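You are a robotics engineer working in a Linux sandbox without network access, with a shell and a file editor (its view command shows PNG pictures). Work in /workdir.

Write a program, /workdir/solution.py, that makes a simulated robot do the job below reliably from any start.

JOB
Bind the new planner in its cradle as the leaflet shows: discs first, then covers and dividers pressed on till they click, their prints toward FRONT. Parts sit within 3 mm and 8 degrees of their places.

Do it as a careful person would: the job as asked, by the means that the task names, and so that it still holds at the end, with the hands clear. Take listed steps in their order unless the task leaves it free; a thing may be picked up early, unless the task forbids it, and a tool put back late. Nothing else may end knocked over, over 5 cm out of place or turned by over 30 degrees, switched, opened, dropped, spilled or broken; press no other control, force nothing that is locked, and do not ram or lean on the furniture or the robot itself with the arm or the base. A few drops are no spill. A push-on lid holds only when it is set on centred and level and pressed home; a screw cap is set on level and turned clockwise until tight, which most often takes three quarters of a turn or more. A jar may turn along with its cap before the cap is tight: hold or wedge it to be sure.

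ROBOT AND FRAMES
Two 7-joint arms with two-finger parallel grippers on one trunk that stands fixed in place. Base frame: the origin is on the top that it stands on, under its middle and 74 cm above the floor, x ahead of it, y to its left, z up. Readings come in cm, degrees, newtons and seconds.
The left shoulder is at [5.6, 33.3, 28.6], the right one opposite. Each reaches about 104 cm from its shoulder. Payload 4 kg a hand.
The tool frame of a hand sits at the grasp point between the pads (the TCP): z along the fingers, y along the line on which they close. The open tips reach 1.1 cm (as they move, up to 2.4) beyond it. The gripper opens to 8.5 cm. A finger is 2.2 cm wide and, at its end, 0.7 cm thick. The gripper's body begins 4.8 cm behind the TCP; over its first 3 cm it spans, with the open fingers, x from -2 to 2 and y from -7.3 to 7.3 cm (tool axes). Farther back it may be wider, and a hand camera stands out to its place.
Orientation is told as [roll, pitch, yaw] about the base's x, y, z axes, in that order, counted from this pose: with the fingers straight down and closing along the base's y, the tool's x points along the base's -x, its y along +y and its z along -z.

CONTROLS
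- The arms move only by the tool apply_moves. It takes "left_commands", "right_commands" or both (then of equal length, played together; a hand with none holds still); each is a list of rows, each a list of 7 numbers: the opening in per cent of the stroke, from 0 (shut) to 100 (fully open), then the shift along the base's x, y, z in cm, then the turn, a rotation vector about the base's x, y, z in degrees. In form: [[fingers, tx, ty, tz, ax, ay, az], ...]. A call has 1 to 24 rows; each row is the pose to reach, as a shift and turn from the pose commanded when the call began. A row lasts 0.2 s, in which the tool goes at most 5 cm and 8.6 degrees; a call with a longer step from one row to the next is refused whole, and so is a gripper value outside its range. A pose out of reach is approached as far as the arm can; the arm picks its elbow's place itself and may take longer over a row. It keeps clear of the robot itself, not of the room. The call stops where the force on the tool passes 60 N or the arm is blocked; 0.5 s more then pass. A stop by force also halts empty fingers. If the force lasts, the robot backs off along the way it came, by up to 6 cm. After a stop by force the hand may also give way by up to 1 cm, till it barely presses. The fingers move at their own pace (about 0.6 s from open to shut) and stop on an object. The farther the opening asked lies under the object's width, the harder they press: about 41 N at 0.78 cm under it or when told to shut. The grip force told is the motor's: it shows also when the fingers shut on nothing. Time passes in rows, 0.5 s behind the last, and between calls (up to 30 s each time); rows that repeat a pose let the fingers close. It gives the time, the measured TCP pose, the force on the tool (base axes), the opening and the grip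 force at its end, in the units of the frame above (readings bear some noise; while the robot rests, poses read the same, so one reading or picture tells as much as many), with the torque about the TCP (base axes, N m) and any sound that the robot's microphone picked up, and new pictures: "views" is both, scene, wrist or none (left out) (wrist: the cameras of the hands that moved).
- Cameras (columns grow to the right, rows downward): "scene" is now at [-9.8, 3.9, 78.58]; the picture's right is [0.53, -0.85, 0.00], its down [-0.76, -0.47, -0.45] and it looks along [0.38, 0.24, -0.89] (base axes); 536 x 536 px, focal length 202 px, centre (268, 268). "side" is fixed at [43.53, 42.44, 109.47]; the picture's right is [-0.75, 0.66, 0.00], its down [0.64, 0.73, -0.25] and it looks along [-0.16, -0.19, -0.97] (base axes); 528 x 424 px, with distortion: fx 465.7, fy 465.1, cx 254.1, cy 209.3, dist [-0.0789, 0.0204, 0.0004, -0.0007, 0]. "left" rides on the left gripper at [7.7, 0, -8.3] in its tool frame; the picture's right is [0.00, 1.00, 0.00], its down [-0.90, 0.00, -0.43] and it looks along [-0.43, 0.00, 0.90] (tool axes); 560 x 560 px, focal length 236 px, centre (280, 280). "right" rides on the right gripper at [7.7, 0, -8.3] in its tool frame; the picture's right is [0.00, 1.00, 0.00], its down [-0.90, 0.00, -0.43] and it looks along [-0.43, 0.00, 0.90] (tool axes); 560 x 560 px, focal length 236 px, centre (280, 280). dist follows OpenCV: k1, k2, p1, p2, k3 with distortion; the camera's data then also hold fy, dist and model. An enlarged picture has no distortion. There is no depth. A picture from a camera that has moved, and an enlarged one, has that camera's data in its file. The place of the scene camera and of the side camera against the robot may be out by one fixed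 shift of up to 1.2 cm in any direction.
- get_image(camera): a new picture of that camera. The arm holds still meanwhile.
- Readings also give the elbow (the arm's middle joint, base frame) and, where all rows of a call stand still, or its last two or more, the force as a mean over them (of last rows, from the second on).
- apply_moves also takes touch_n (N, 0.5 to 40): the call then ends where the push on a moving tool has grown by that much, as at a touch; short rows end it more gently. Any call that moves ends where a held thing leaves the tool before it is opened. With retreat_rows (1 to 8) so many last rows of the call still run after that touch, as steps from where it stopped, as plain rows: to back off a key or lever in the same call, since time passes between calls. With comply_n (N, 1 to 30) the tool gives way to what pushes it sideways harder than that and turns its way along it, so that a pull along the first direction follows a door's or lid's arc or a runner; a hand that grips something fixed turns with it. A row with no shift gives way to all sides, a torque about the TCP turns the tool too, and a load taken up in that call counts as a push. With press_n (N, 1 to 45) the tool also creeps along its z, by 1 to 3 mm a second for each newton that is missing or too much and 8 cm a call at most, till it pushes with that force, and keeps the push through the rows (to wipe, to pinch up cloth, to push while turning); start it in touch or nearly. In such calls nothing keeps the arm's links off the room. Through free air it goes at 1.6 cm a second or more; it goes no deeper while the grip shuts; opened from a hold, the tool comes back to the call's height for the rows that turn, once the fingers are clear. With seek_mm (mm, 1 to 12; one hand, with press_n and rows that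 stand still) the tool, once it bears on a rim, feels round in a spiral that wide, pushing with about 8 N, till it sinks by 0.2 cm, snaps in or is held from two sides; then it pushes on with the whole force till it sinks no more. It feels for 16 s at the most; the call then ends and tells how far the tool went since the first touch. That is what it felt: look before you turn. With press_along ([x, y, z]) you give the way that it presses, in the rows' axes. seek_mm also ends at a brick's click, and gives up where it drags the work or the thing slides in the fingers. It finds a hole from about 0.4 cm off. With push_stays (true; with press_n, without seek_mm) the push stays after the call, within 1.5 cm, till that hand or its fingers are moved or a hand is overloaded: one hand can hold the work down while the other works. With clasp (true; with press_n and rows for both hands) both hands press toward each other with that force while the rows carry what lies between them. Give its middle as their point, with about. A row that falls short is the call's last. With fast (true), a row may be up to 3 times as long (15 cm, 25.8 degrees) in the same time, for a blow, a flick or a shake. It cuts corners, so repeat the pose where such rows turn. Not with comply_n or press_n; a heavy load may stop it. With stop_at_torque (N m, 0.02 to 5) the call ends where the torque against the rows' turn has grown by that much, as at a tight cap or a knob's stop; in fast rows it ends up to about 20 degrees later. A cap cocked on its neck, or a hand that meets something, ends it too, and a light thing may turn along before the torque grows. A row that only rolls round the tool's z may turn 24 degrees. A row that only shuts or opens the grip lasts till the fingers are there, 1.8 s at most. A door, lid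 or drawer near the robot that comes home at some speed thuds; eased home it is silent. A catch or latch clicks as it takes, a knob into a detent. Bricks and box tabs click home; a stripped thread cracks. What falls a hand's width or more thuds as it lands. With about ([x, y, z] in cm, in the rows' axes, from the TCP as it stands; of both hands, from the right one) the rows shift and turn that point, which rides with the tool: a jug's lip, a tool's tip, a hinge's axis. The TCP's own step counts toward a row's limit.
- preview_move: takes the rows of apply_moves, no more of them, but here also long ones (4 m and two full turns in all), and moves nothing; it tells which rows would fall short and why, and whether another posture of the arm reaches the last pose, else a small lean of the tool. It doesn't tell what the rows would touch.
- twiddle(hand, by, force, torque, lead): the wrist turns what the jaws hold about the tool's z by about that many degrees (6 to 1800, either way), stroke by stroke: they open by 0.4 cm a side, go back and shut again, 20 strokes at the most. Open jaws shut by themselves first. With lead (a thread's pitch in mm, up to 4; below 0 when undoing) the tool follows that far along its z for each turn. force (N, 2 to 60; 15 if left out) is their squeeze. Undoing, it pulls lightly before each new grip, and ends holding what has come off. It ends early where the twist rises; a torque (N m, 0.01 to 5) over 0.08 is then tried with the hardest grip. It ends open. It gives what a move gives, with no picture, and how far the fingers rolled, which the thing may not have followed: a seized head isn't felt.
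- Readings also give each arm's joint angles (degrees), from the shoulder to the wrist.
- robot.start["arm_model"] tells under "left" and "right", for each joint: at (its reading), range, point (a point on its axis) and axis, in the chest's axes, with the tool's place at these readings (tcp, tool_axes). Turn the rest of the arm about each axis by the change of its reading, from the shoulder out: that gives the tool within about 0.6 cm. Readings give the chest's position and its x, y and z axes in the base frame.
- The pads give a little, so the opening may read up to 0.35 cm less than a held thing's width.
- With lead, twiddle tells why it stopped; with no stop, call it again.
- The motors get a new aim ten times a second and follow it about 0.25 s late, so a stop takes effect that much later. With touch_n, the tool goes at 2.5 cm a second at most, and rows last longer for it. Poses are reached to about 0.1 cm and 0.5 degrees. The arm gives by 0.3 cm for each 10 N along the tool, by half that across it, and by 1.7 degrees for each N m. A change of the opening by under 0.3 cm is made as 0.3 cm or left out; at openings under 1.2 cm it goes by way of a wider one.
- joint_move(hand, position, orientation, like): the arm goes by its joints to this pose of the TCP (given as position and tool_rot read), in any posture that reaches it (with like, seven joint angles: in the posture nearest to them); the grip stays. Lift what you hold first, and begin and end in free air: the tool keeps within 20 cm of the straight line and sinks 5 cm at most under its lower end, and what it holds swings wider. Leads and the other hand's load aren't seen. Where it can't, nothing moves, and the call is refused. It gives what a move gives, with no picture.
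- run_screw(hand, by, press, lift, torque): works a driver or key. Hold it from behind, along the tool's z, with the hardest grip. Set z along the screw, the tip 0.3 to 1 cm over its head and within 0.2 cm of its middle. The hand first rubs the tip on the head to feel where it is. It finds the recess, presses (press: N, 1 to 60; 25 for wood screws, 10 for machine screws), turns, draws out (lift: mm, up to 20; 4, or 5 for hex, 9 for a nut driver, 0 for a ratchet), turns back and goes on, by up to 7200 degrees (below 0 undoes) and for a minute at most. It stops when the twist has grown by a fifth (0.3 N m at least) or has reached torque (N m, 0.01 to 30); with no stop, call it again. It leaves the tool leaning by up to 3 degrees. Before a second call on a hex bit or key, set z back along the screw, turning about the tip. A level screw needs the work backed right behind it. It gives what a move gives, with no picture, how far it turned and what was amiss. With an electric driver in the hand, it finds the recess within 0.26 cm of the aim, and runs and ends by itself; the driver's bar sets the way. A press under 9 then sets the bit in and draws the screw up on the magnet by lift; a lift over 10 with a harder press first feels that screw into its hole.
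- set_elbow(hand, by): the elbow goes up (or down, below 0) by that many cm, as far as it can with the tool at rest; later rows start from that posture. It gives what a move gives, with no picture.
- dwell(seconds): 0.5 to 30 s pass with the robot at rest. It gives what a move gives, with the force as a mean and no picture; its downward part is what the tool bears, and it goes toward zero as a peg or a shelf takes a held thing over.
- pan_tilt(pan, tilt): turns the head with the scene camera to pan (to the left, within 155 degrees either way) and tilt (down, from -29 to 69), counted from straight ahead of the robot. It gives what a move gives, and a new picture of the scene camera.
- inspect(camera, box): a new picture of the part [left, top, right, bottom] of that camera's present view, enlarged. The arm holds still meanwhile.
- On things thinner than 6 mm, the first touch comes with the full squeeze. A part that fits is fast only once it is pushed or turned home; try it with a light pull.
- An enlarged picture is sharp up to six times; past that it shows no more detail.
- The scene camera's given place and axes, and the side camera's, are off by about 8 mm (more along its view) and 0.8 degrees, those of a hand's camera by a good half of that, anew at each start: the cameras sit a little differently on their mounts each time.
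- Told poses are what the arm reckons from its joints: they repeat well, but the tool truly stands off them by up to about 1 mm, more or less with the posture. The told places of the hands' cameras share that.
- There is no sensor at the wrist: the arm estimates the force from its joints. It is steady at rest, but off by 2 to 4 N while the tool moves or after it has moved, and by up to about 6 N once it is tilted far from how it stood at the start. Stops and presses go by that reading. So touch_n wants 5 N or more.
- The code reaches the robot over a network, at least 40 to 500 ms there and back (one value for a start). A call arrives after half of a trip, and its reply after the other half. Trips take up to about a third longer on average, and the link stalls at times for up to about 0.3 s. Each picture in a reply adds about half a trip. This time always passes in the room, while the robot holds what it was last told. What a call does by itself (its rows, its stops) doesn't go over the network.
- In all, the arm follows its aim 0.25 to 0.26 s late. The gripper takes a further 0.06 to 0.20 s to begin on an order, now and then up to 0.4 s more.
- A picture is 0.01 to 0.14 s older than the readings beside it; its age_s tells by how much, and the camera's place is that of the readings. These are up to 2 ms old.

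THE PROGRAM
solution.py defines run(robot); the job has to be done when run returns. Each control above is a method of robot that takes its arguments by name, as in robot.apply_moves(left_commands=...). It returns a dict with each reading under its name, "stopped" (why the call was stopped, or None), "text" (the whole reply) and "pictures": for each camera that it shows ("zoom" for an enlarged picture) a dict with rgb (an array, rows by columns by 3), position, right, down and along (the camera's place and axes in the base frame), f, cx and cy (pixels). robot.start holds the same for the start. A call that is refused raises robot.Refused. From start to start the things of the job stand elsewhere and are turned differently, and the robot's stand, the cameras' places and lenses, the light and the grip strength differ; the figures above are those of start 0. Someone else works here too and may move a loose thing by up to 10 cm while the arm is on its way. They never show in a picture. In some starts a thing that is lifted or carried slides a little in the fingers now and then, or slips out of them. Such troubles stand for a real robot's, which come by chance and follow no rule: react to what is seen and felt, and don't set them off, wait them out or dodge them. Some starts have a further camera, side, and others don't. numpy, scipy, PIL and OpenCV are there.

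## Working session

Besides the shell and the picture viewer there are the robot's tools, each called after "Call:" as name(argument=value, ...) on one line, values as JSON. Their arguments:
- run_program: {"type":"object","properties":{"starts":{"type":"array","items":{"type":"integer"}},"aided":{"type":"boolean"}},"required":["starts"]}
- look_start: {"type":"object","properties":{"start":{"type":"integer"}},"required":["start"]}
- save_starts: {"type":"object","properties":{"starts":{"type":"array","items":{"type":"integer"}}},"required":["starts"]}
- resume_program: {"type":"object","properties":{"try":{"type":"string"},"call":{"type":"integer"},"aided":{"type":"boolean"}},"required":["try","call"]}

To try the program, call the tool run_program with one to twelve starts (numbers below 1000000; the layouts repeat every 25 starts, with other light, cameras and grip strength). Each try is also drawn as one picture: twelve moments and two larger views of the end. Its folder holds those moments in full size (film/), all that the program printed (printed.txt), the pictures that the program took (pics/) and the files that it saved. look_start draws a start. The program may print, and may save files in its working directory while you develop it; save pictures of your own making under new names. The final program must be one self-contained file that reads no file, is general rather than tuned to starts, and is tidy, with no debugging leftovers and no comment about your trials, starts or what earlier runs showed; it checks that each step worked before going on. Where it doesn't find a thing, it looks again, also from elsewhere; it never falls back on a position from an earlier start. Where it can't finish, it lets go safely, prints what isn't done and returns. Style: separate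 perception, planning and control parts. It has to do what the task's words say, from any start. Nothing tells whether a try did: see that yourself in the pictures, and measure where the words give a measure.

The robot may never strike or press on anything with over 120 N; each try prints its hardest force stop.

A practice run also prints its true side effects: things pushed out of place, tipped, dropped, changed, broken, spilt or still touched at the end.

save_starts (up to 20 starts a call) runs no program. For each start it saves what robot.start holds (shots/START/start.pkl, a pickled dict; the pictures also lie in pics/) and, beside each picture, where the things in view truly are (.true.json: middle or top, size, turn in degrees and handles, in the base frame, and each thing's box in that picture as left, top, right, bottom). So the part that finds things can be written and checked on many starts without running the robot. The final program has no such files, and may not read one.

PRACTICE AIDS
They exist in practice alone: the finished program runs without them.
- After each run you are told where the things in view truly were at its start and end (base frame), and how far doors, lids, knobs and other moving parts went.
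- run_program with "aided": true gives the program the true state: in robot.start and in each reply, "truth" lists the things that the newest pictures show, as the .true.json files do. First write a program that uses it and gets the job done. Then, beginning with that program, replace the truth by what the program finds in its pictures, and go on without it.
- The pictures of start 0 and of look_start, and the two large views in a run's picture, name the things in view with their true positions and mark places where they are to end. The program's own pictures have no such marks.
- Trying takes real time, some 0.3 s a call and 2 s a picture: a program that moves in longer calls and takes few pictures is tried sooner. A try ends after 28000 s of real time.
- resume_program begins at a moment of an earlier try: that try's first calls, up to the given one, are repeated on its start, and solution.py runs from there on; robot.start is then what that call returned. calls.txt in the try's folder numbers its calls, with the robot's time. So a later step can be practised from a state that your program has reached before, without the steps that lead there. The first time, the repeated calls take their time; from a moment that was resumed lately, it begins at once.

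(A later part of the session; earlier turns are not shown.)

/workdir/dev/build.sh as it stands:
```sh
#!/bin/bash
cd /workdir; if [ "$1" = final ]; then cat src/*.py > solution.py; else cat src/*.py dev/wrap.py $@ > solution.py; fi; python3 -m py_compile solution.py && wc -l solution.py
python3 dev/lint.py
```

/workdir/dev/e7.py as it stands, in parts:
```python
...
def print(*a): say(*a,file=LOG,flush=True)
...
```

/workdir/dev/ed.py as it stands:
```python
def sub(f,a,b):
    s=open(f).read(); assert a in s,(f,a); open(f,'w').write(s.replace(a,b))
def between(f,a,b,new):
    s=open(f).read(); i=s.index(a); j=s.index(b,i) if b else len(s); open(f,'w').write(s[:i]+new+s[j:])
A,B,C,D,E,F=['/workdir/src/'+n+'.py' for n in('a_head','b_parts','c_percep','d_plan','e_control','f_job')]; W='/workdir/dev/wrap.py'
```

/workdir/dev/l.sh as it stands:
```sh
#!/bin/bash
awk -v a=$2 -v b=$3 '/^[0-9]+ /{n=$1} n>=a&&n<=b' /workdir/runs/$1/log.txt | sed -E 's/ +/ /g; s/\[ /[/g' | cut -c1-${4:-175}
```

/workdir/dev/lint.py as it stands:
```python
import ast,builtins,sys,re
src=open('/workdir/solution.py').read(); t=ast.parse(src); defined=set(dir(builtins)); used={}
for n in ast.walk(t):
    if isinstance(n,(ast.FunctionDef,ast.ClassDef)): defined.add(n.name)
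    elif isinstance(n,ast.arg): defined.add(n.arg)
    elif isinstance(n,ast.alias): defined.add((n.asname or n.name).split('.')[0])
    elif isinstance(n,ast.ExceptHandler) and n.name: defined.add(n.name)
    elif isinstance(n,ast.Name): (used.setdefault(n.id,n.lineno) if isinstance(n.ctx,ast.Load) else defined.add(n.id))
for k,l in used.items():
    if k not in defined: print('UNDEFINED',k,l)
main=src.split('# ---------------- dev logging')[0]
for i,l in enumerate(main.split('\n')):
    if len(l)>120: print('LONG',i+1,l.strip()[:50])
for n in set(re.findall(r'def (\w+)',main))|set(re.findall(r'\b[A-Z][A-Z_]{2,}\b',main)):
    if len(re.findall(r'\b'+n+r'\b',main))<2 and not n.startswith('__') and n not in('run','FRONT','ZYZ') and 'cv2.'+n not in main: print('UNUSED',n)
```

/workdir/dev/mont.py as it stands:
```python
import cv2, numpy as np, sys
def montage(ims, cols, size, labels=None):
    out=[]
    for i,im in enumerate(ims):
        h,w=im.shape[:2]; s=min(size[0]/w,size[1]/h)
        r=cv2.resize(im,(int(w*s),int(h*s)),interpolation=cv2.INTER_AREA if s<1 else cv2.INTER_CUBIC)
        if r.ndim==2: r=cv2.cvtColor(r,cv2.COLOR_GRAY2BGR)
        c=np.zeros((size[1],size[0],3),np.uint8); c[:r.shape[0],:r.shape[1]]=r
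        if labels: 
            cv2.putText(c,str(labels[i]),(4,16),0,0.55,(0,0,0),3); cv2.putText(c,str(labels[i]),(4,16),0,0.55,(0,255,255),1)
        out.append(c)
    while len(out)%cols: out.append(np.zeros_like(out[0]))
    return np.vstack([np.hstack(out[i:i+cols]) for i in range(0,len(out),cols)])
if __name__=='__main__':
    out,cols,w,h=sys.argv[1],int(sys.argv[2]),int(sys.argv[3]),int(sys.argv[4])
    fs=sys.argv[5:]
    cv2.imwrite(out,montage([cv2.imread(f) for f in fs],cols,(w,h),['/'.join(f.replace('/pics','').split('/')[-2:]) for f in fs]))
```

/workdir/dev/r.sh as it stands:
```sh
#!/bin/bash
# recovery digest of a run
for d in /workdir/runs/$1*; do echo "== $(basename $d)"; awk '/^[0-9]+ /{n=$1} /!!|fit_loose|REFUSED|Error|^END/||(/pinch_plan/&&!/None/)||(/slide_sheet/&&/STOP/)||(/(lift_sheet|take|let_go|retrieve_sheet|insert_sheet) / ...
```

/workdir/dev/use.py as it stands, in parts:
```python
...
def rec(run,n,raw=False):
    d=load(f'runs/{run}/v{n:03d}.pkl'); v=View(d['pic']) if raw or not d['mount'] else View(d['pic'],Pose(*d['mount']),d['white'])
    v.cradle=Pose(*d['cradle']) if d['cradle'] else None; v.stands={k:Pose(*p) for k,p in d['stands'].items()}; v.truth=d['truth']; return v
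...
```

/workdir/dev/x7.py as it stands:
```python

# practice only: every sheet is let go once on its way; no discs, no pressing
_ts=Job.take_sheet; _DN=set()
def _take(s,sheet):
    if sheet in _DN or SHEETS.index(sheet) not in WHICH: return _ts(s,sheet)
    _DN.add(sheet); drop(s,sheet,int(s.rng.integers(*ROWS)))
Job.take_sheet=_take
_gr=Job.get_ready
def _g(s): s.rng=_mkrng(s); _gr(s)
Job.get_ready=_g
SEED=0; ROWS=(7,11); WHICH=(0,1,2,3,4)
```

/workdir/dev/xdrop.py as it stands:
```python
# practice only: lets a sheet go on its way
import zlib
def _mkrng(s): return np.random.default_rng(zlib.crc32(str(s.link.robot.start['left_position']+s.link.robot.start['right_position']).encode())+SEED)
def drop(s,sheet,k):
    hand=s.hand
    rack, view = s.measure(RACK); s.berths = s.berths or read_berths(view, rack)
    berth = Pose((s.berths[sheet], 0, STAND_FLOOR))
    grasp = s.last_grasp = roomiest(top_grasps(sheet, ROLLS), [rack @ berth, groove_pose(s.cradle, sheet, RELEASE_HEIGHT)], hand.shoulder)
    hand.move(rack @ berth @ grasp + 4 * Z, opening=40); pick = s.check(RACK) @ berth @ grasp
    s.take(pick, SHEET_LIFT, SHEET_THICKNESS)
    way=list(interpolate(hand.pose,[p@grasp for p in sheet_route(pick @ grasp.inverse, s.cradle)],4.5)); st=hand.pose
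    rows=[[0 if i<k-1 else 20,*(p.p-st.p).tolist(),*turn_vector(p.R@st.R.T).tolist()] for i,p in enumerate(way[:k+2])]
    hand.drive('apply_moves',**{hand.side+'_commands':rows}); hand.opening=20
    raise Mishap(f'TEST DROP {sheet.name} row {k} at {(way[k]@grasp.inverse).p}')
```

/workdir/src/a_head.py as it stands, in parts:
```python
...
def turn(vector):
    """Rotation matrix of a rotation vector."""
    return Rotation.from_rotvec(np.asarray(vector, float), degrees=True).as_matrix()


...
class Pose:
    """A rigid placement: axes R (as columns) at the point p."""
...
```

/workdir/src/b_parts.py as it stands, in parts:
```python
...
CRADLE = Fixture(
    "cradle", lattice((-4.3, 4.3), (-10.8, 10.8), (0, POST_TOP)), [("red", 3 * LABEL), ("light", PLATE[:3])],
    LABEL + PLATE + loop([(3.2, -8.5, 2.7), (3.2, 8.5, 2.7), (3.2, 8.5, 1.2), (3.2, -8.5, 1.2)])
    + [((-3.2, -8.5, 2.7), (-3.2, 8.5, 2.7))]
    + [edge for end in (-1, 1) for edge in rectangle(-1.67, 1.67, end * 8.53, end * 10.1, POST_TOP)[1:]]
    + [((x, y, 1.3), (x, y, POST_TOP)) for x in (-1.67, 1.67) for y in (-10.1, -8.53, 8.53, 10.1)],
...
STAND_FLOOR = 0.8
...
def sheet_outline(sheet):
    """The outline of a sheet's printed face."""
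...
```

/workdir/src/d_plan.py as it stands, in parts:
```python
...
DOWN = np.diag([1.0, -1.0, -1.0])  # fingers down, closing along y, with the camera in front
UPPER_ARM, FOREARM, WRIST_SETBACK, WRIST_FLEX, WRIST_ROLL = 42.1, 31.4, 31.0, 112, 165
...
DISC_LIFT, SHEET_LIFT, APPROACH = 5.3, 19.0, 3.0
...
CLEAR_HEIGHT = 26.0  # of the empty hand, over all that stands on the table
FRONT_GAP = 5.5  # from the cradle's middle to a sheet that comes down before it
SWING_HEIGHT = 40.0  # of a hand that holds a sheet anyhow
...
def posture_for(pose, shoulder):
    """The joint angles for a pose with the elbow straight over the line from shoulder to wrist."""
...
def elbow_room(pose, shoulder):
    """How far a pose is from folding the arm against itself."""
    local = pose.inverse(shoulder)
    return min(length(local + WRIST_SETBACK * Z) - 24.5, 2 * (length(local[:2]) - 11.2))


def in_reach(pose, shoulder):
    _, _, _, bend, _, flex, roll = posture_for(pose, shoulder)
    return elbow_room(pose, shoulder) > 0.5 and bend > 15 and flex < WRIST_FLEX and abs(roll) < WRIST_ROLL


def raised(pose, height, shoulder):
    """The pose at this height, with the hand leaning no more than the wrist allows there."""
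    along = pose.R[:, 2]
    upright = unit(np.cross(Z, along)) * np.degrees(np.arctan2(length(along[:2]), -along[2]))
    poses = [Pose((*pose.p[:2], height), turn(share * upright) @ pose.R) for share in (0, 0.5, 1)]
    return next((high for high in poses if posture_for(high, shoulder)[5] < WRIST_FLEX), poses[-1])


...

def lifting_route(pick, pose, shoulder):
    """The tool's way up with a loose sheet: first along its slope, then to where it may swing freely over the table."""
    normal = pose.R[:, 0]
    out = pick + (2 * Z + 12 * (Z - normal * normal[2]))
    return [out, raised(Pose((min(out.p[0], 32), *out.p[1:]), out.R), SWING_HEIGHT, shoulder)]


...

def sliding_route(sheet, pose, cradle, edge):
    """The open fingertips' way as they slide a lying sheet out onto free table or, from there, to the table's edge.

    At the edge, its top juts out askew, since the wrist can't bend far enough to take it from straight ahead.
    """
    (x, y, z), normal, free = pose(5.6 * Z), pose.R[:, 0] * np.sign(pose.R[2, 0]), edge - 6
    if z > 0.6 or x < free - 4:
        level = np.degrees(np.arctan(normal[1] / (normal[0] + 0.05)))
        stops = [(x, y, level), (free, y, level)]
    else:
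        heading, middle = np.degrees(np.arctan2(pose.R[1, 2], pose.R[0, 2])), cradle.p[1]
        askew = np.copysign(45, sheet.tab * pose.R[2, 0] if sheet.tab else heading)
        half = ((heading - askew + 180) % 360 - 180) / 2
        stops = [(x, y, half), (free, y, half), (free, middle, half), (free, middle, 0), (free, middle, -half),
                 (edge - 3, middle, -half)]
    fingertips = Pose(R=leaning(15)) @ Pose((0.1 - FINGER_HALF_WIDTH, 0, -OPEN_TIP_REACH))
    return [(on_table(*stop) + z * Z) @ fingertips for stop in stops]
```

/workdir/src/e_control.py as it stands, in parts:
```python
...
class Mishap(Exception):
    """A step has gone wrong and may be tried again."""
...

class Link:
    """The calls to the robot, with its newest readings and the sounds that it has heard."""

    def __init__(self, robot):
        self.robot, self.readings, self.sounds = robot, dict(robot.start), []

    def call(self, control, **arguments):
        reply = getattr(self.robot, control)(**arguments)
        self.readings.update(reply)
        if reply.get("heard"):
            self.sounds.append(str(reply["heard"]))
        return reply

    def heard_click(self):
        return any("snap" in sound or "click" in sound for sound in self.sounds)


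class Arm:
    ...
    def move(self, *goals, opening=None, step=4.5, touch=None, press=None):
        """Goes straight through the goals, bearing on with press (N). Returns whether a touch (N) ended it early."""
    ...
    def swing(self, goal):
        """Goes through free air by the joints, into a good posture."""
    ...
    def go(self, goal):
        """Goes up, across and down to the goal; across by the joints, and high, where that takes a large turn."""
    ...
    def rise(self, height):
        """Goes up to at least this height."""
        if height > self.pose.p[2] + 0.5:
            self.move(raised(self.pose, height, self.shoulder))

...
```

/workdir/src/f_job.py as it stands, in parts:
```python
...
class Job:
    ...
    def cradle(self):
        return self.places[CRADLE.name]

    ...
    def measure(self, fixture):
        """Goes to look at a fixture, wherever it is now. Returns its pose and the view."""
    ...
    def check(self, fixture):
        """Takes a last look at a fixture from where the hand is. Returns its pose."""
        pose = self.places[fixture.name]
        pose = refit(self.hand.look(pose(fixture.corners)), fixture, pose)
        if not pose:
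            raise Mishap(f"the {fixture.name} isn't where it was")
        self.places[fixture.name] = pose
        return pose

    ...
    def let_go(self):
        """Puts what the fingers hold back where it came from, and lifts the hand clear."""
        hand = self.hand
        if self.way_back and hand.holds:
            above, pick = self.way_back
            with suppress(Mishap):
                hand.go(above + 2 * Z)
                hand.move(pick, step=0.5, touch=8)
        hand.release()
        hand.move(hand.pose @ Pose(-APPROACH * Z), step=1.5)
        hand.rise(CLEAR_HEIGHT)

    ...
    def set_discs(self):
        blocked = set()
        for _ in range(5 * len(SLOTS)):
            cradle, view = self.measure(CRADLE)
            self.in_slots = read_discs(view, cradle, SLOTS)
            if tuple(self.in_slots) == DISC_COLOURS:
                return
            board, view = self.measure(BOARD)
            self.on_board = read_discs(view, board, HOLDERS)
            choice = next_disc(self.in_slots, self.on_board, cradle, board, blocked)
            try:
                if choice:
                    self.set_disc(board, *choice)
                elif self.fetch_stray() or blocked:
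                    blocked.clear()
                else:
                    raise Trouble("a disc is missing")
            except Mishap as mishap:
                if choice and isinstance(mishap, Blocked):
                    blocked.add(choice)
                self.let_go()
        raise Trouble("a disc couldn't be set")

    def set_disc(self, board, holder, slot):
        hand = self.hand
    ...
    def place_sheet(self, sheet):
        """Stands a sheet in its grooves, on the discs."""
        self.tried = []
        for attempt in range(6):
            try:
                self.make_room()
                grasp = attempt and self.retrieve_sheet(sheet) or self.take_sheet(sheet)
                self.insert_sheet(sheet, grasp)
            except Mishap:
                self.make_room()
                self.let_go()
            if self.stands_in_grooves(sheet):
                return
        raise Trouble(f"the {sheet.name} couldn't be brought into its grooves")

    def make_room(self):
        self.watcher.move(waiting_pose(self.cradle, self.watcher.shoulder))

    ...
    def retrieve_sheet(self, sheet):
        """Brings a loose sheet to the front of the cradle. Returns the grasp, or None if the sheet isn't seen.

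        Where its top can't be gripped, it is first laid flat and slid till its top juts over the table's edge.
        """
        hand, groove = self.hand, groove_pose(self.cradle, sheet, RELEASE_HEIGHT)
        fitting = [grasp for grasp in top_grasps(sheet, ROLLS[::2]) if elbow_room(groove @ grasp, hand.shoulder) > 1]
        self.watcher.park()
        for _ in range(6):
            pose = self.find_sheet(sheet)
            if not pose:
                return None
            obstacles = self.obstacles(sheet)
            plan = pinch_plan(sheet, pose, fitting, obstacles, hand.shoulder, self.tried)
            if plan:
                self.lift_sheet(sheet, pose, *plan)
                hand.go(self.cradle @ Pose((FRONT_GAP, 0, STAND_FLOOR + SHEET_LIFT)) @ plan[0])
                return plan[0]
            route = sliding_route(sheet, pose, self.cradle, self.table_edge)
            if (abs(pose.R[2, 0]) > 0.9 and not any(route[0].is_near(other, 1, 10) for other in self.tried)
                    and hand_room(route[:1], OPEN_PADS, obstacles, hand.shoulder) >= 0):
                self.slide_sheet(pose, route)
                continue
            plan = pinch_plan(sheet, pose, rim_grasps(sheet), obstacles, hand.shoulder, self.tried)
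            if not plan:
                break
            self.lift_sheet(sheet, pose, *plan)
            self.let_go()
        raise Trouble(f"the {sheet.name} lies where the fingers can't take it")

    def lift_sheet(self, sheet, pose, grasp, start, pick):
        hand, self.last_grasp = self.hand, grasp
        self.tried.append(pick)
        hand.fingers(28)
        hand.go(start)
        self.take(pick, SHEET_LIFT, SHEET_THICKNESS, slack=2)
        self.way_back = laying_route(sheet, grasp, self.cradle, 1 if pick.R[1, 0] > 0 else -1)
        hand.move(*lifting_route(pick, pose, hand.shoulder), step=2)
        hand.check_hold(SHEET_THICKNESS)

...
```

View /tmp/a.png

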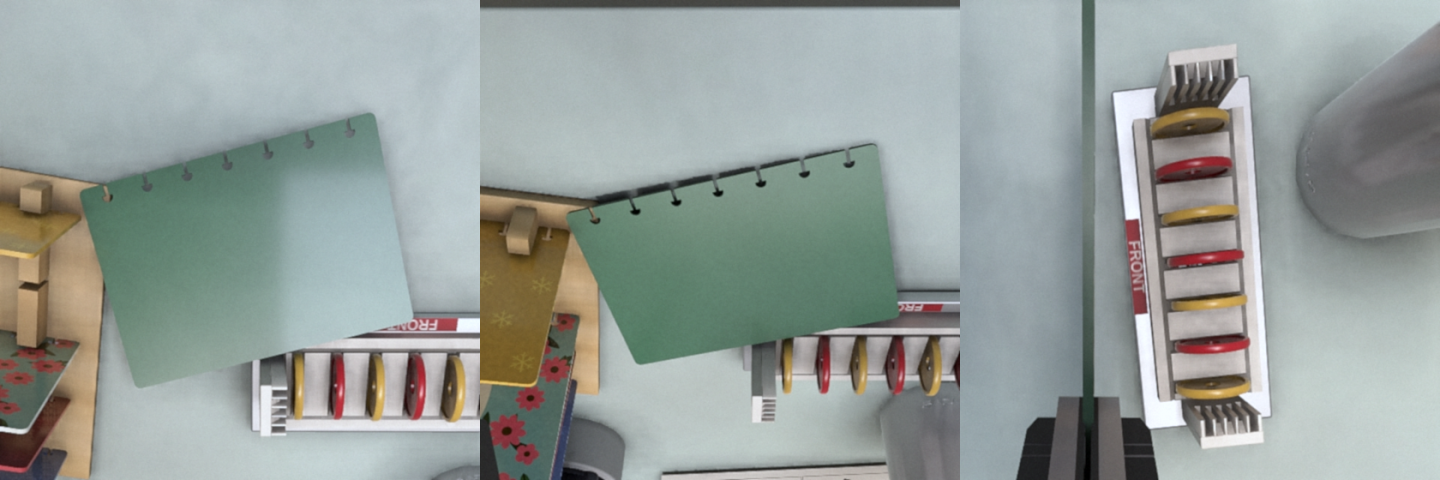

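```bash
cd /workdir && python3 - <<'E'
exec(open('dev/ed.py').read())
between(D,'def in_reach(','def raised(','''def in_reach(pose, shoulder):
    bearing, _, _, bend, _, flex, roll = abs(posture_for(pose, shoulder))
    return elbow_room(pose, shoulder) > 0.5 and bearing < 90 and bend > 15 and flex < WRIST_FLEX and roll < WRIST_ROLL


''')
between(D,'def lifting_route(','def sliding_route(','''def lifting_route(pick, shoulder):
    """The tool's way with a loose sheet: straight up, then to where it may swing freely over the table."""
    up = raised(pick, pick.p[2] + 14, shoulder)
    return [up, raised(up + min(32 - up.p[0], 0) * X, SWING_HEIGHT, shoulder)]


def laying_route(sheet, grasp, pick, cradle, shoulder):
    """The tool's way down till a sheet, however it is held, leans with its far edge on the table before the cradle."""
    held = Pose(R=turn(45 * Y) @ turn(np.copysign(90, pick.R[1, 0]) * Z) @ DOWN) @ grasp.inverse
    corners = held(sheet_outline(sheet))[:, 0]
    down = (held + (cradle(7 * X) - (corners[:, 0].min(), corners[:, 1].mean(), corners[:, 2].min()))) @ grasp
    return [raised(down, SWING_HEIGHT, shoulder), down]


''')
between(F,'''                self.lift_sheet(sheet, pose, *plan)
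                hand.go(''','''                return plan[0]''','''                self.lift_sheet(sheet, *plan)
                front = self.cradle @ Pose((FRONT_GAP, 0, STAND_FLOOR + SHEET_LIFT)) @ plan[0]
                hand.swing(raised(front, SWING_HEIGHT, hand.shoulder))
                hand.move(front)
''')
sub(F,"self.lift_sheet(sheet, pose, *plan)","self.lift_sheet(sheet, *plan)")
sub(F,"def lift_sheet(self, sheet, pose, grasp","def lift_sheet(self, sheet, grasp")
sub(F,"laying_route(sheet, grasp, self.cradle, 1 if pick.R[1, 0] > 0 else -1)","laying_route(sheet, grasp, pick, self.cradle, hand.shoulder)")
sub(F,"lifting_route(pick, pose, hand.shoulder)","lifting_route(pick, hand.shoulder)")
sub(F,'''            with suppress(Mishap):
                hand.go(above''','''            with suppress(Mishap, Trouble):
                hand.go(above''')
sub(E,'''class Link:''','''class Moved(Mishap):
    """A fixture has been moved since it was measured."""


class Link:''')
sub(F,'''raise Mishap(f"the {fixture.name} isn't where''','''raise Moved(f"the {fixture.name} isn't where''')
sub(F,'''            except Mishap:
                self.make_room()
                self.let_go()
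''','''            except Mishap as mishap:
                self.make_room()
                self.let_go()
                if isinstance(mishap, Moved):
                    self.measure(CRADLE)
                    self.hand.rise(CLEAR_HEIGHT)
''')
E
dev/build.sh dev/xdrop.py dev/x7.py
```

```text
1629 solution.py
```

```bash
cd /workdir && python3 - <<'E'
exec(open('dev/ed.py').read())
sub(F,'''            except Mishap as mishap:
                self.make_room()
                self.let_go()
                if isinstance(mishap, Moved):
''','''            except Mishap as mishap:
                cradle_moved = isinstance(mishap, Moved) and self.hand.holds
                self.make_room()
                self.let_go()
                if cradle_moved:
''')
E
dev/build.sh dev/xdrop.py dev/x7.py
```

```text
1630 solution.py
```

Call:
run_program(starts=[2,1,3], aided=true)

```text
start 2: the program ran to its end; ended at 879 s after 442 calls; force stops 0; side effects: none; picture: runs/036_start2/film.png
truly, at the start (base frame, cm): binding cradle middle [18.0, -27.0, 3.6], turned 90.0 degrees; gold binding disc middle [26.1, -51.3, 3.0], turned 180.0 degrees; red binding disc middle [26.1, -64.8, 3.0], turned 180.0 degrees; gold binding disc middle [18.1, -53.5, 3.0], turned 180.0 degrees; red binding disc middle [18.1, -58.0, 3.0], turned 180.0 degrees; gold binding disc middle [26.1, -60.3, 3.0], turned 180.0 degrees; red binding disc middle [26.1, -55.8, 3.0], turned 180.0 degrees; gold binding disc middle [18.1, -62.5, 3.0], turned 180.0 degrees; plain cover middle [26.0, 3.8, 7.2], turned 81.0 degrees; december divider middle [17.7, 5.1, 7.4], turned 81.0 degrees; november divider middle [29.8, 3.1, 7.3], turned 81.0 degrees; october divider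 middle [13.2, 5.9, 7.4], turned 81.0 degrees; floral cover middle [21.9, 4.4, 7.2], turned 81.0 degrees; disc board middle [22.0, -58.0, 1.0], turned 90.0 degrees
truly, at the end (base frame, cm): binding cradle middle [17.8, -26.9, 3.6], turned 91.0 degrees; gold binding disc middle [18.1, -34.5, 3.4], turned 1.0 degrees; red binding disc middle [17.6, -26.9, 3.4], turned 1.0 degrees; gold binding disc middle [17.9, -29.4, 3.4], turned -179.0 degrees; red binding disc middle [-2.3, -20.4, 2.2], turned -161.0 degrees; gold binding disc middle [17.6, -19.3, 3.4], turned 1.0 degrees; red binding disc middle [18.0, -32.0, 3.4], turned -178.0 degrees; gold binding disc middle [17.8, -24.4, 3.4], turned -179.0 degrees; plain cover middle [16.6, -27.0, 10.7], turned 91.0 degrees; december divider middle [17.2, -26.9, 11.1], turned 91.0 degrees; november divider middle [33.4, -28.7, 0.1], turned 25.0 degrees; october divider middle [13.2, 5.9, 7.4], turned 81.0 degrees; floral cover middle [21.8, 4.7, 7.2], turned 81.0 degrees
Stopped, since the November divider lies where the fingers can't take it. Not done: November divider, October divider, floral cover.

start 1: the program ran to its end; ended at 992 s after 602 calls; force stops 0; side effects: none; picture: runs/036_start1/film.png
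truly, at the start (base frame, cm): binding cradle middle [18.0, 33.0, 3.6], turned 90.0 degrees; gold binding disc middle [24.9, 9.2, 3.0], turned -171.0 degrees; red binding disc middle [26.9, -4.2, 3.0], turned -171.0 degrees; gold binding disc middle [17.3, 5.7, 3.0], turned -171.0 degrees; red binding disc middle [18.0, 1.3, 3.0], turned -171.0 degrees; gold binding disc middle [26.2, 0.3, 3.0], turned -171.0 degrees; red binding disc middle [25.6, 4.7, 3.0], turned -171.0 degrees; gold binding disc middle [18.7, -3.1, 3.0], turned -171.0 degrees; plain cover middle [25.5, 65.7, 7.2], turned 121.0 degrees; december divider middle [18.2, 61.4, 7.4], turned 121.0 degrees; november divider middle [28.8, 67.6, 7.3], turned 121.0 degrees; october divider middle [14.3, 59.1, 7.4], turned 121.0 degrees; floral cover middle [21.9, 63.5, 7.2], turned 121.0 degrees; disc board middle [21.9, 1.9, 1.0], turned 99.0 degrees; cover rack middle [21.7, 63.4, 1.7], turned 121.0 degrees
truly, at the end (base frame, cm): binding cradle middle [18.0, 33.0, 3.6], turned 90.0 degrees; gold binding disc middle [18.0, 25.4, 3.4], turned 0.0 degrees; red binding disc middle [18.0, 38.1, 3.4], turned 179.0 degrees; gold binding disc middle [18.2, 30.5, 3.4], turned -180.0 degrees; red binding disc middle [18.0, 33.0, 3.4], turned 180.0 degrees; gold binding disc middle [18.0, 40.6, 3.4], turned 0.0 degrees; red binding disc middle [18.1, 27.9, 3.4], turned -180.0 degrees; gold binding disc middle [18.1, 35.5, 3.4], turned -180.0 degrees; plain cover middle [16.8, 33.0, 10.7], turned 90.0 degrees; december divider middle [17.4, 33.0, 11.1], turned 90.0 degrees; november divider middle [18.0, 33.0, 11.2], turned 90.0 degrees; october divider middle [13.4, 58.4, 7.3], turned 121.0 degrees;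 floral cover middle [20.6, 62.7, 7.2], turned 121.0 degrees
Stopped, since the left arm fell short (out of reach). Not done: November divider, October divider, floral cover.

start 3: the program ran to its end; ended at 1289 s after 751 calls; force stops 0; side effects: none; picture: runs/036_start3/film.png
truly, at the start (base frame, cm): binding cradle middle [18.0, -27.0, 3.6], turned 90.0 degrees; gold binding disc middle [26.4, -51.8, 3.0], turned 179.0 degrees; red binding disc middle [26.0, -65.3, 3.0], turned 179.0 degrees; gold binding disc middle [18.3, -53.9, 3.0], turned 179.0 degrees; red binding disc middle [18.2, -58.4, 3.0], turned 179.0 degrees; gold binding disc middle [26.1, -60.8, 3.0], turned 179.0 degrees; red binding disc middle [26.3, -56.3, 3.0], turned 179.0 degrees; gold binding disc middle [18.1, -62.9, 3.0], turned 179.0 degrees; plain cover middle [25.7, 3.0, 7.2], turned 82.0 degrees; december divider middle [17.4, 4.2, 7.4], turned 82.0 degrees; november divider middle [29.5, 2.5, 7.3], turned 82.0 degrees; october divider middle [12.9, 4.9, 7.4], turned 82.0 degrees; floral cover middle [21.6, 3.6, 7.2], turned 82.0 degrees; cover rack middle [21.4, 3.7, 1.7], turned 82.0 degrees; disc board middle [22.1, -58.5, 1.0], turned 89.0 degrees
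truly, at the end (base frame, cm): binding cradle middle [17.5, -26.9, 3.6], turned 93.0 degrees; gold binding disc middle [18.1, -34.5, 3.4], turned 4.0 degrees; red binding disc middle [17.3, -26.9, 3.4], turned 3.0 degrees; gold binding disc middle [17.2, -19.3, 3.4], turned 3.0 degrees; red binding disc middle [17.4, -21.8, 3.4], turned -177.0 degrees; gold binding disc middle [17.5, -29.5, 3.4], turned 3.0 degrees; red binding disc middle [17.6, -32.0, 3.4], turned 3.0 degrees; gold binding disc middle [17.2, -24.4, 3.4], turned -177.0 degrees; plain cover middle [16.3, -27.0, 10.7], turned 93.0 degrees; december divider middle [16.9, -27.0, 11.1], turned 93.0 degrees; november divider middle [17.5, -26.9, 11.1], turned 93.0 degrees; october divider middle [18.1, -26.9, 11.1], turned 93.0 degrees; floral cover middle [21.1, 3.7, 7.2], turned 82.0 degrees
Stopped, since the right arm fell short (out of reach). Not done: floral cover.
```

```bash
cd /workdir && dev/r.sh 036
```

```text
== 036_start1
156: !! Mishap TEST DROP plain cover row 7 at [25.42 62.03 19.8 ]
184:  None None
200:  None None
216:  None None
223: !! Blocked the fingers don't hold it
252:  mid [24.19 63.55 9.74] n [0.94 0.29 0.17] up [-0.17 -0.05 0.98] share 0.67 TRUE [([24.2, 63.7, 9.7], 9)]
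252: * pinch_plan () slant 0
285: !! Mishap TEST DROP December divider row 10 at [22.5 48.98 19.8 ]
313:  mid [27.23 39.66 1.42] n [0.22 0.03 0.97] up [0.97 -0.05 -0.22] share 0.74 TRUE [([27.1, 39.8, 1.5], 103)]
316 slide_sheet
336:  mid [34.72 39.74 0.07] n [0.01 0. 1. ] up [1. -0.02 -0.01] share 0.81 TRUE [([34.6, 39.9, 0.1], 90)]
339 slide_sheet
360:  mid [39.63 33.53 0.2 ] n [-0.01 0. 1. ] up [0.73 0.69 0. ] share 0.76 TRUE [([39.5, 33.6, 0.1], 90)]
363 slide_sheet
383:  mid [39.73 33.51 0.18] n [-0. 0. 1.] up [0.71 0.7 0. ] share 0.80 TRUE [([39.5, 33.6, 0.1], 90)]
383: * pinch_plan () slant -30
414:  mid [33.76 30.18 0.13] n [0. -0.01 1. ] up [-0.46 0.89 0.01] share 0.82 TRUE [([33.5, 30.3, 0.1], 90)]
417 slide_sheet
438:  mid [39.81 33.31 0.19] n [-0. 0. 1.] up [0.63 0.77 -0. ] share 0.81 TRUE [([39.6, 33.4, 0.1], 90)]
438: * pinch_plan () slant 30
471: !! Mishap TEST DROP November divider row 7 at [29.09 63.75 19.8 ]
499:  mid [25.72 65.4 7.97] n [0.62 0.31 0.73] up [-0.65 -0.32 0.69] share 0.78 TRUE [([25.6, 65.5, 8.0], 46)]
499: * pinch_plan () slant 15
530:  mid [32.17 35.24 0.07] n [0.01 0. 1. ] up [-0.02 -1. 0. ] share 0.83 TRUE [([32.0, 35.4, 0.1], 90)]
533 slide_sheet
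553:  mid [35.95 35.29 0.11] n [-0. 0. 1.] up [-0.03 -1. 0. ] share 0.80 TRUE [([35.8, 35.4, 0.1], 90)]
556 slide_sheet
576:  mid [39.6 32.48 0.13] n [-0.01 0. 1. ] up [0.64 -0.77 0.01] share 0.82 TRUE [([39.5, 32.6, 0.1], 90)]
576: * pinch_plan () slant -30
596: !! Trouble the left arm fell short (out of reach)
602:END ['gold', 'red', 'gold', 'red', 'gold', 'red', 'gold'] ['plain cover', 'December divider'] 991.6
== 036_start2
156: !! Mishap TEST DROP plain cover row 10 at [24.31 -18.24 19.8 ]
184:  mid [22.7 -13.99 5.15] n [0.71 -0.16 0.68] up [-0.68 0.08 0.73] share 0.81 TRUE [([22.7, -14.1, 5.2], 42)]
184: * pinch_plan () slant -30
191:191 joint_move REFUSED it found no way there; nothing moved
218: !! Mishap TEST DROP December divider row 9 at [22.23 -11.19 19.8 ]
246:  mid [26.1 -11.46 6.76] n [0.74 0.2 -0.64] up [0.66 -0.08 0.74] share 0.72 TRUE [([25.8, -11.5, 6.6], 42)]
246: * pinch_plan () slant 0
279: !! Mishap TEST DROP November divider row 8 at [27.9 -9.82 19.8 ]
307:  mid [25.49 -7.68 2.32] n [-0.05 -0.24 0.97] up [-0.99 0.17 -0.01] share 0.90 TRUE [([25.4, -7.7, 2.4], 90)]
310 slide_sheet
330:  mid [34.01 -7.71 2.2 ] n [0.32 -0.03 0.95] up [-0.94 0.09 0.32] share 0.89 TRUE [([33.9, -7.8, 2.2], 71)]
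333 slide_sheet
353:  mid [34.77 -7.62 0.62] n [0.06 -0.01 1. ] up [-0.99 0.13 0.06] share 0.90 TRUE [([34.7, -7.7, 0.6], 86)]
356 slide_sheet
378:  mid [40.29 -27.63 0.13] n [-0.01 -0. 1. ] up [0.66 0.75 0.01] share 0.92 TRUE [([40.2, -27.7, 0.1], 90)]
381 slide_sheet
401:  mid [39.53 -26.24 0.12] n [-0.01 -0. 1. ] up [0.69 0.72 0.01] share 0.90 TRUE [([39.4, -26.3, 0.1], 90)]
404 slide_sheet
424:  mid [39.42 -26.23 0.14] n [-0.01 -0. 1. ] up [0.71 0.71 0.01] share 0.93 TRUE [([39.3, -26.3, 0.1], 90)]
424: * pinch_plan () slant -15
438: !! Trouble the November divider lies where the fingers can't take it
442:END ['gold', 'red', 'gold', 'red', 'gold', 'red', 'gold'] ['plain cover', 'December divider'] 879.0
== 036_start3
156: !! Mishap TEST DROP plain cover row 8 at [24.82 -9.99 19.8 ]
184:  mid [23.54 -9.55 6.75] n [0.71 -0.25 0.66] up [-0.69 -0.08 0.72] share 0.72 TRUE [([23.6, -9.5, 6.7], 44)]
184: * pinch_plan () slant 30
196: !! Moved the cradle isn't where it was
235:  mid [32.32 -27.48 0.08] n [-0.02 0. -1. ] up [0.97 -0.24 -0.02] share 0.84 TRUE [([32.4, -27.5, 0.1], 90)]
238 slide_sheet
258:  None None
274:  mid [36.34 -27.43 0.16] n [-0. 0. -1.] up [0.97 -0.24 -0. ] share 0.84 TRUE [([36.4, -27.5, 0.1], 90)]
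277 slide_sheet
297:  mid [39.29 -27.46 0.15] n [-0. 0.01 -1. ] up [0.7 -0.71 -0.01] share 0.85 TRUE [([39.3, -27.5, 0.1], 90)]
297: * pinch_plan () slant -30
330: !! Mishap TEST DROP December divider row 8 at [20.94 -9.06 19.8 ]
358:  mid [29.39 -23.3 0.11] n [0.01 -0. 1. ] up [1. 0.09 -0.01] share 0.83 TRUE [([29.5, -23.3, 0.1], 90)]
361 slide_sheet
381:  mid [36.6 -23.17 0.19] n [-0. -0. 1.] up [1. 0.09 0. ] share 0.85 TRUE [([36.7, -23.2, 0.1], 90)]
384 slide_sheet
404:  mid [39.47 -26.17 0.16] n [-0. -0. 1.] up [0.71 0.7 0. ] share 0.86 TRUE [([39.5, -26.2, 0.1], 90)]
407 slide_sheet
427:  mid [39.42 -26.2 0.2 ] n [0. -0. 1.] up [0.71 0.71 0. ] share 0.92 TRUE [([39.5, -26.2, 0.1], 90)]
427: * pinch_plan () slant -30
458:  mid [32.66 -29.27 0.1 ] n [0.01 -0. 1. ] up [-0.45 0.89 0.01] share 0.81 TRUE [([32.7, -29.3, 0.1], 90)]
461 slide_sheet
482:  mid [39.68 -26.46 0.2 ] n [0. 0. 1.] up [0.56 0.83 -0. ] share 0.91 TRUE [([39.7, -26.5, 0.1], 90)]
482: * pinch_plan () slant 30
515: !! Mishap TEST DROP November divider row 8 at [27.6 -10.1 19.8]
543:  mid [25.2 -8.28 2.85] n [-0.03 -0.16 0.99] up [-1. 0.07 -0.01] share 0.86 TRUE [([25.2, -8.3, 2.8], 91)]
546 slide_sheet
566:  mid [34.18 -8.27 2.22] n [0.32 -0.01 0.95] up [-0.95 0.01 0.32] share 0.81 TRUE [([34.3, -8.3, 2.2], 71)]
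569 slide_sheet
589:  mid [34.95 -8.17 0.64] n [0.06 -0.01 1. ] up [-1. 0.06 0.06] share 0.88 TRUE [([35.0, -8.2, 0.6], 86)]
592 slide_sheet
614:  mid [40.78 -28.08 0.15] n [0. -0. 1.] up [0.57 0.82 0. ] share 0.89 TRUE [([40.8, -28.1, 0.1], 90)]
614: * pinch_plan () slant 30
647: !! Mishap TEST DROP October divider row 8 at [20.72 -7.31 19.8 ]
675:  mid [26.88 -25.16 1.5 ] n [0.2 0.01 0.98] up [0.98 0.07 -0.2 ] share 0.86 TRUE [([26.9, -25.2, 1.4], 102)]
678 slide_sheet
698:  mid [33.89 -25.21 0.18] n [0. -0. 1.] up [1. 0.04 -0. ] share 0.87 TRUE [([34.0, -25.3, 0.1], 90)]
701 slide_sheet
721:  mid [39.45 -27.55 0.15] n [0. -0. 1.] up [0.75 -0.67 -0. ] share 0.89 TRUE [([39.5, -27.6, 0.1], 90)]
721: * pinch_plan () slant -15
747: !! Trouble the right arm fell short (out of reach) ['go', 'rise', 'move']
749: !! Trouble the right arm fell short (out of reach) ['finish', 'let_go', 'move']
751:END ['gold', 'red', 'gold', 'red', 'gold', 'red', 'gold'] ['plain cover', 'December divider', 'November divider', 'October divider'] 1289.0
```

```bash
cd /workdir; dev/l.sh 036_start1 580 598 330 | grep -v '^ \*'; echo; dev/l.sh 036_start3 725 749 330 | grep -v '^ \*'
```

```text
580 take l 938.0 [44.27, 27.31, 0.97] [-59.7, 0.4, -158.9] F [-2.3, -0.7, 0.0] gap 2.39 q [36 70 6 77 26 86 -68]
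581 take l 939.4 [44.28, 27.33, 1.15] [-60.8, 0.7, -158.7] F [-2.8, -1.4, 3.8] gap 1.05 q [36 71 7 76 26 87 -68]
582 lift_sheet l 944.3 [31.93, 27.32, 39.85] [-28.5, -0.2, -158.9] F [-1.4, -0.6, -0.7] gap 0.25 q [35 8 4 88 17 107 -50]
583 retrieve_sheet J l 953.4 [23.68, 32.73, 40.02] [-0.1, 17.8, 90.2] F [0.7, -0.5, -1.4] gap 0.25 q [-25 -16 2 105 -16 98 115]
584 retrieve_sheet l 954.6 [23.59, 32.74, 33.54] [0.2, 18.0, 90.3] F [-0.3, 0.5, 0.0] gap 0.25 q [-24 -15 3 116 -15 87 118]
585 insert_sheet l 959.3 [23.6, 32.83, 23.53] [-0.2, 18.2, 90.2] F [-0.5, -0.1, -1.1] gap 0.25 q [-23 -9 5 132 -17 66 126]
586 inspect left check 
587 insert_sheet l 961.0 [18.09, 32.69, 23.49] [0.0, 18.0, 90.2] F [-0.2, -0.2, 0.2] gap 0.25 q [-28 -17 8 137 -14 70 130]
588 inspect left check 
589 watch_sheet r 964.8 [38.53, 18.64, 23.52] [0.6, -54.9, 144.7] F [3.9, 0.5, -0.1] gap 8.53 q [29 58 -15 51 -40 90 -68]
590 inspect right watch_sheet 
591 insert_sheet l 967.9 [18.13, 32.72, 20.22] [0.0, 17.2, 89.8] F [-0.1, 0.4, 0.5] gap 0.25 q [-27 -13 8 142 -14 62 132]
592 inspect right watch_sheet 
593 release l 969.6 [18.12, 32.69, 20.22] [0.0, 17.1, 89.8] F [-0.1, 0.5, 1.0] gap 1.49 q [-27 -13 8 142 -14 61 132]
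594 insert_sheet l 970.8 [20.07, 32.73, 22.68] [0.0, 17.1, 89.7] F [0.4, -0.1, -1.2] gap 1.49 q [-24 -14 6 137 -14 66 128]
595 inspect right watch_sheet 
596 press_sheet l 974.3 [19.4, 32.37, 22.16] [-13.5, 13.8, 12.5] F [0.1, 0.8, -1.6] gap 0.0 q [45 -16 56 135 -2 67 176] left hand out of reach, approached as far as the arm can: row 11 (row 11: the arm would meet the robot's body;
 !! Trouble the left arm fell short (out of reach) ['bind_sheets', 'press_sheet', 'move']
597 release l 975.4 [19.4, 32.37, 22.16] [-13.5, 13.8, 12.5] F [0.2, 0.8, -1.4] gap 1.21 q [45 -16 56 135 -2 67 176]
598 let_go l 976.6 [19.96, 33.27, 25.01] [-13.6, 13.7, 12.5] F [-0.5, -1.0, -0.8] gap 1.21 q [51 -22 57 130 2 74 167]

725 take r 1219.7 [47.4, -29.52, 0.48] [-75.0, -0.1, -155.8] F [0.2, 0.7, -0.6] gap 2.4 q [-28 82 -7 65 -35 97 64]
726 take r 1221.1 [47.42, -29.5, 0.65] [-75.8, -0.1, -155.7] F [0.6, -0.3, 1.7] gap 0.59 q [-28 82 -8 65 -35 98 64]
727 lift_sheet r 1226.3 [32.11, -29.55, 39.81] [-36.6, 0.0, -155.6] F [0.0, -0.4, 0.0] gap 0.24 q [-27 8 -6 93 -25 106 44]
728 retrieve_sheet J r 1236.0 [23.08, -30.42, 40.0] [-0.2, 24.0, 93.0] F [1.1, 0.1, 1.6] gap 0.24 q [38 -12 -3 105 18 102 -126]
729 retrieve_sheet r 1237.2 [23.16, -30.46, 33.54] [-0.2, 24.0, 93.0] F [-0.5, 0.8, 3.3] gap 0.24 q [37 -11 -4 116 18 90 -130]
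730 insert_sheet r 1242.0 [23.13, -30.4, 23.51] [0.2, 24.3, 93.3] F [-1.9, 0.2, 0.8] gap 0.24 q [36 -4 -6 130 19 70 -138]
731 inspect right check 
732 insert_sheet r 1243.8 [18.34, -30.71, 23.5] [0.3, 23.9, 93.4] F [-0.7, 0.4, 2.7] gap 0.24 q [43 -9 -7 134 16 73 -143]
733 inspect right check 
734 watch_sheet l 1247.5 [37.07, -11.45, 23.52] [0.4, -54.8, -142.0] F [-1.9, -1.8, 0.9] gap 8.53 q [23 49 -13 72 -42 84 -58]
735 inspect left watch_sheet 
736 insert_sheet r 1251.1 [18.34, -30.66, 19.92] [-0.4, 24.1, 93.1] F [-1.1, 1.0, 3.4] gap 0.24 q [43 -4 -9 140 17 64 -148]
737 inspect left watch_sheet 
738 release r 1253.1 [18.35, -30.65, 19.93] [-0.4, 24.1, 93.1] F [-1.0, 1.0, 4.1] gap 1.49 q [43 -4 -8 140 17 64 -148]
739 insert_sheet r 1254.3 [20.36, -30.6, 22.46] [-0.3, 24.0, 93.0] F [-0.3, 1.2, 2.0] gap 1.49 q [41 -6 -6 134 18 69 -143]
740 inspect left watch_sheet 
741 press_sheet r 1264.3 [18.69, -29.92, 21.47] [-8.9, 3.0, -87.4] F [-0.6, -0.8, 1.7] gap 0.0 q [-124 -66 -38 135 -26 104 -167]
742 press_sheet r 1266.8 [18.67, -30.01, 19.96] [-9.3, 2.7, -87.2] F [0.5, 0.1, 2.5] gap 0.0 q [-125 -68 -40 137 -27 103 -166] STOP row 9 (right hand): the force on the tool changed heard: snap
743 press_sheet r 1267.8 [18.63, -29.88, 21.47] [-8.8, 3.0, -87.1] F [-0.3, -0.4, 1.6] gap 0.0 q [-124 -66 -38 135 -25 104 -167]
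744 inspect left watch_sheet 
745 press_sheet r 1269.5 [22.77, -29.94, 27.97] [-8.9, 2.9, -87.2] F [-1.1, -0.4, 1.2] gap 0.0 q [-126 -64 -38 121 -26 114 -171]
746 make_room l 1271.9 [41.04, 18.66, 26.48] [0.0, -55.1, -141.7] F [-1.8, -1.9, 1.0] gap 8.53 q [-6 42 -7 79 -28 104 -36]
747 measure r 1272.9 [22.71, -29.97, 32.69] [-8.8, 3.0, -87.1] F [-2.0, 1.6, 1.4] gap 0.0 q [-124 -58 -36 114 -24 118 -175] right hand out of reach, approached as far as the arm can: row 2 (row 2: joint 6, 7 at its end (1 is at the sh
 !! Trouble the right arm fell short (out of reach) ['go', 'rise', 'move']
748 release r 1274.3 [22.71, -29.97, 32.69] [-8.8, 3.0, -87.2] F [-2.0, 1.9, 1.4] gap 1.19 q [-124 -58 -36 114 -24 118 -175]
749 let_go r 1275.1 [22.64, -30.11, 32.89] [-8.8, 3.0, -87.2] F [-1.6, 1.7, 1.0] gap 1.19 q [-124 -58 -36 113 -24 118 -175] right hand out of reach, approached as far as the arm can: row 1 (row 1: joint 6, 7 at its end (1 is at the sh
 !! Trouble the right arm fell short (out of reach) ['finish', 'let_go', 'move']
```

```bash
cd /workdir && dev/l.sh 036_start2 184 196 240; python3 - <<'E'
exec(open('dev/use.py').read())
for run,ns in (('036_start2',(178,184,195,199)),('036_start3',(178,184,194,196))):
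  for n in ns:
    try:
        v=rec(run,n); print(run,n,[(t['name'][:4],t['centre']) for t in v.truth if 'red' in t['name'] or 'cradle' in t['name']])
    except Exception as e: print(n,e)
ims=[rec(r,n).rgb[...,::-1].clip(0,255).astype(np.uint8) for r,n in (('036_start2',178),('036_start2',180),('036_start2',195),('036_start3',178),('036_start3',180),('036_start3',196))]
cv2.imwrite('/tmp/a.png',montage(ims,3,(440,440)))
E
```

```text
184 inspect right look_round 
 * fit_loose_sheet <[27.05 -14.51 0.48] [-1.09 -43.16 -10.33]> mid [22.7 -13.99 5.15] n [0.71 -0.16 0.68] up [-0.68 0.08 0.73] share 0.81 TRUE [([22.7, -14.1, 5.2], 42)]
 * pinch_plan (<[0. 1.96 13.39] [114.04 -114.04 24.24]> <[16.46 -9.57 13.81] [93.35 -145.22 30.79]> <[18.94 -11.7 10.73] [93.35 -145.22 30.79]>) slant -30
185 lift_sheet r 337.1 [43.99, -14.01, 25.99] [0.0, -24.9, 180.0] F [-2.9, 0.1, 1.0] gap 2.36 q [21 35 1 71 -9 97 -19]
186 lift_sheet J r 347.4 [16.46, -9.53, 26.0] [-14.8, 14.9, 63.3] F [-1.2, -2.3, -0.8] gap 2.36 q [78 10 -1 109 11 80 163]
187 lift_sheet r 349.1 [16.47, -9.71, 13.78] [-14.6, 14.6, 63.8] F [-1.4, -2.0, 0.1] gap 2.36 q [79 21 1 122 12 56 159]
188 take r 351.7 [18.95, -11.73, 10.78] [-14.6, 14.6, 63.7] F [-2.8, -1.3, 0.8] gap 2.36 q [75 24 2 126 15 48 161]
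189 take r 353.4 [18.93, -11.64, 11.04] [-15.8, 14.5, 63.8] F [-1.7, -2.1, 6.5] gap 1.16 q [76 24 2 126 16 48 159]
190 lift_sheet r 357.4 [18.91, -11.82, 39.73] [-13.9, 14.9, 63.4] F [-2.8, -1.7, -2.8] gap 0.24 q [72 2 -1 91 12 103 174]
191 joint_move REFUSED it found no way there; nothing moved
192 retrieve_sheet r 362.6 [22.86, -23.25, 39.9] [-2.1, 22.9, 85.9] F [-1.2, -0.9, -0.4] gap 0.24 q [-24 29 -114 98 27 118 175] right hand out of reach, approached as far as the arm can: row 4 (row 4: joint 6, 7 at its end (1 is at the sh
193 retrieve_sheet r 364.1 [23.45, -24.98, 33.08] [0.0, 23.9, 90.1] F [-2.5, -1.7, -0.7] gap 0.24 q [-21 37 -113 110 30 111 171]
194 insert_sheet r 368.9 [23.52, -25.13, 23.15] [0.0, 24.0, 90.2] F [-1.6, -1.5, 0.0] gap 0.24 q [-15 42 -102 123 37 96 164]
195 inspect right check 
 * refit <[17.88 -26.94 0. ] [0. 0. 0.84]> 0.86 ('cradle', 47, array([-0.14, 0.01, -0. , 0.01, 0. , 0.83]))
196 insert_sheet r 371.5 [16.6, -25.04, 23.06] [0.4, 24.0, 90.9] F [0.5, -3.4, -0.3] gap 0.24 q [-8 39 -107 129 28 91 154]
036_start2 178 [('bind', [18.0, -27.0, 3.6]), ('red ', [18.1, -27.0, 3.4]), ('red ', [18.1, -21.9, 3.4]), ('red ', [18.1, -32.1, 3.4])]
036_start2 184 [('bind', [18.0, -27.0, 3.6]), ('red ', [18.1, -27.0, 3.4]), ('red ', [18.1, -21.9, 3.4]), ('red ', [18.1, -32.1, 3.4])]
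036_start2 195 [('bind', [17.8, -26.9, 3.6]), ('red ', [17.6, -26.9, 3.4]), ('red ', [-2.3, -20.4, 2.2]), ('red ', [18.0, -32.0, 3.4])]
036_start2 199 [('bind', [17.8, -26.9, 3.6]), ('red ', [17.6, -26.9, 3.4]), ('red ', [-2.3, -20.4, 2.2]), ('red ', [18.0, -32.0, 3.4])]
036_start3 178 [('bind', [18.0, -27.0, 3.6]), ('red ', [18.2, -27.0, 3.4]), ('red ', [18.0, -21.9, 3.4]), ('red ', [18.2, -32.1, 3.4])]
036_start3 184 [('bind', [18.0, -27.0, 3.6]), ('red ', [18.2, -27.0, 3.4]), ('red ', [18.0, -21.9, 3.4]), ('red ', [18.2, -32.1, 3.4])]
036_start3 194 [('bind', [17.5, -26.9, 3.6]), ('red ', [17.3, -26.9, 3.4]), ('red ', [17.1, -21.9, 3.4]), ('red ', [17.7, -32.0, 3.4])]
036_start3 196 [('bind', [17.5, -26.9, 3.6]), ('red ', [17.3, -26.9, 3.4]), ('red ', [17.1, -21.9, 3.4]), ('red ', [17.7, -32.0, 3.4])]
```

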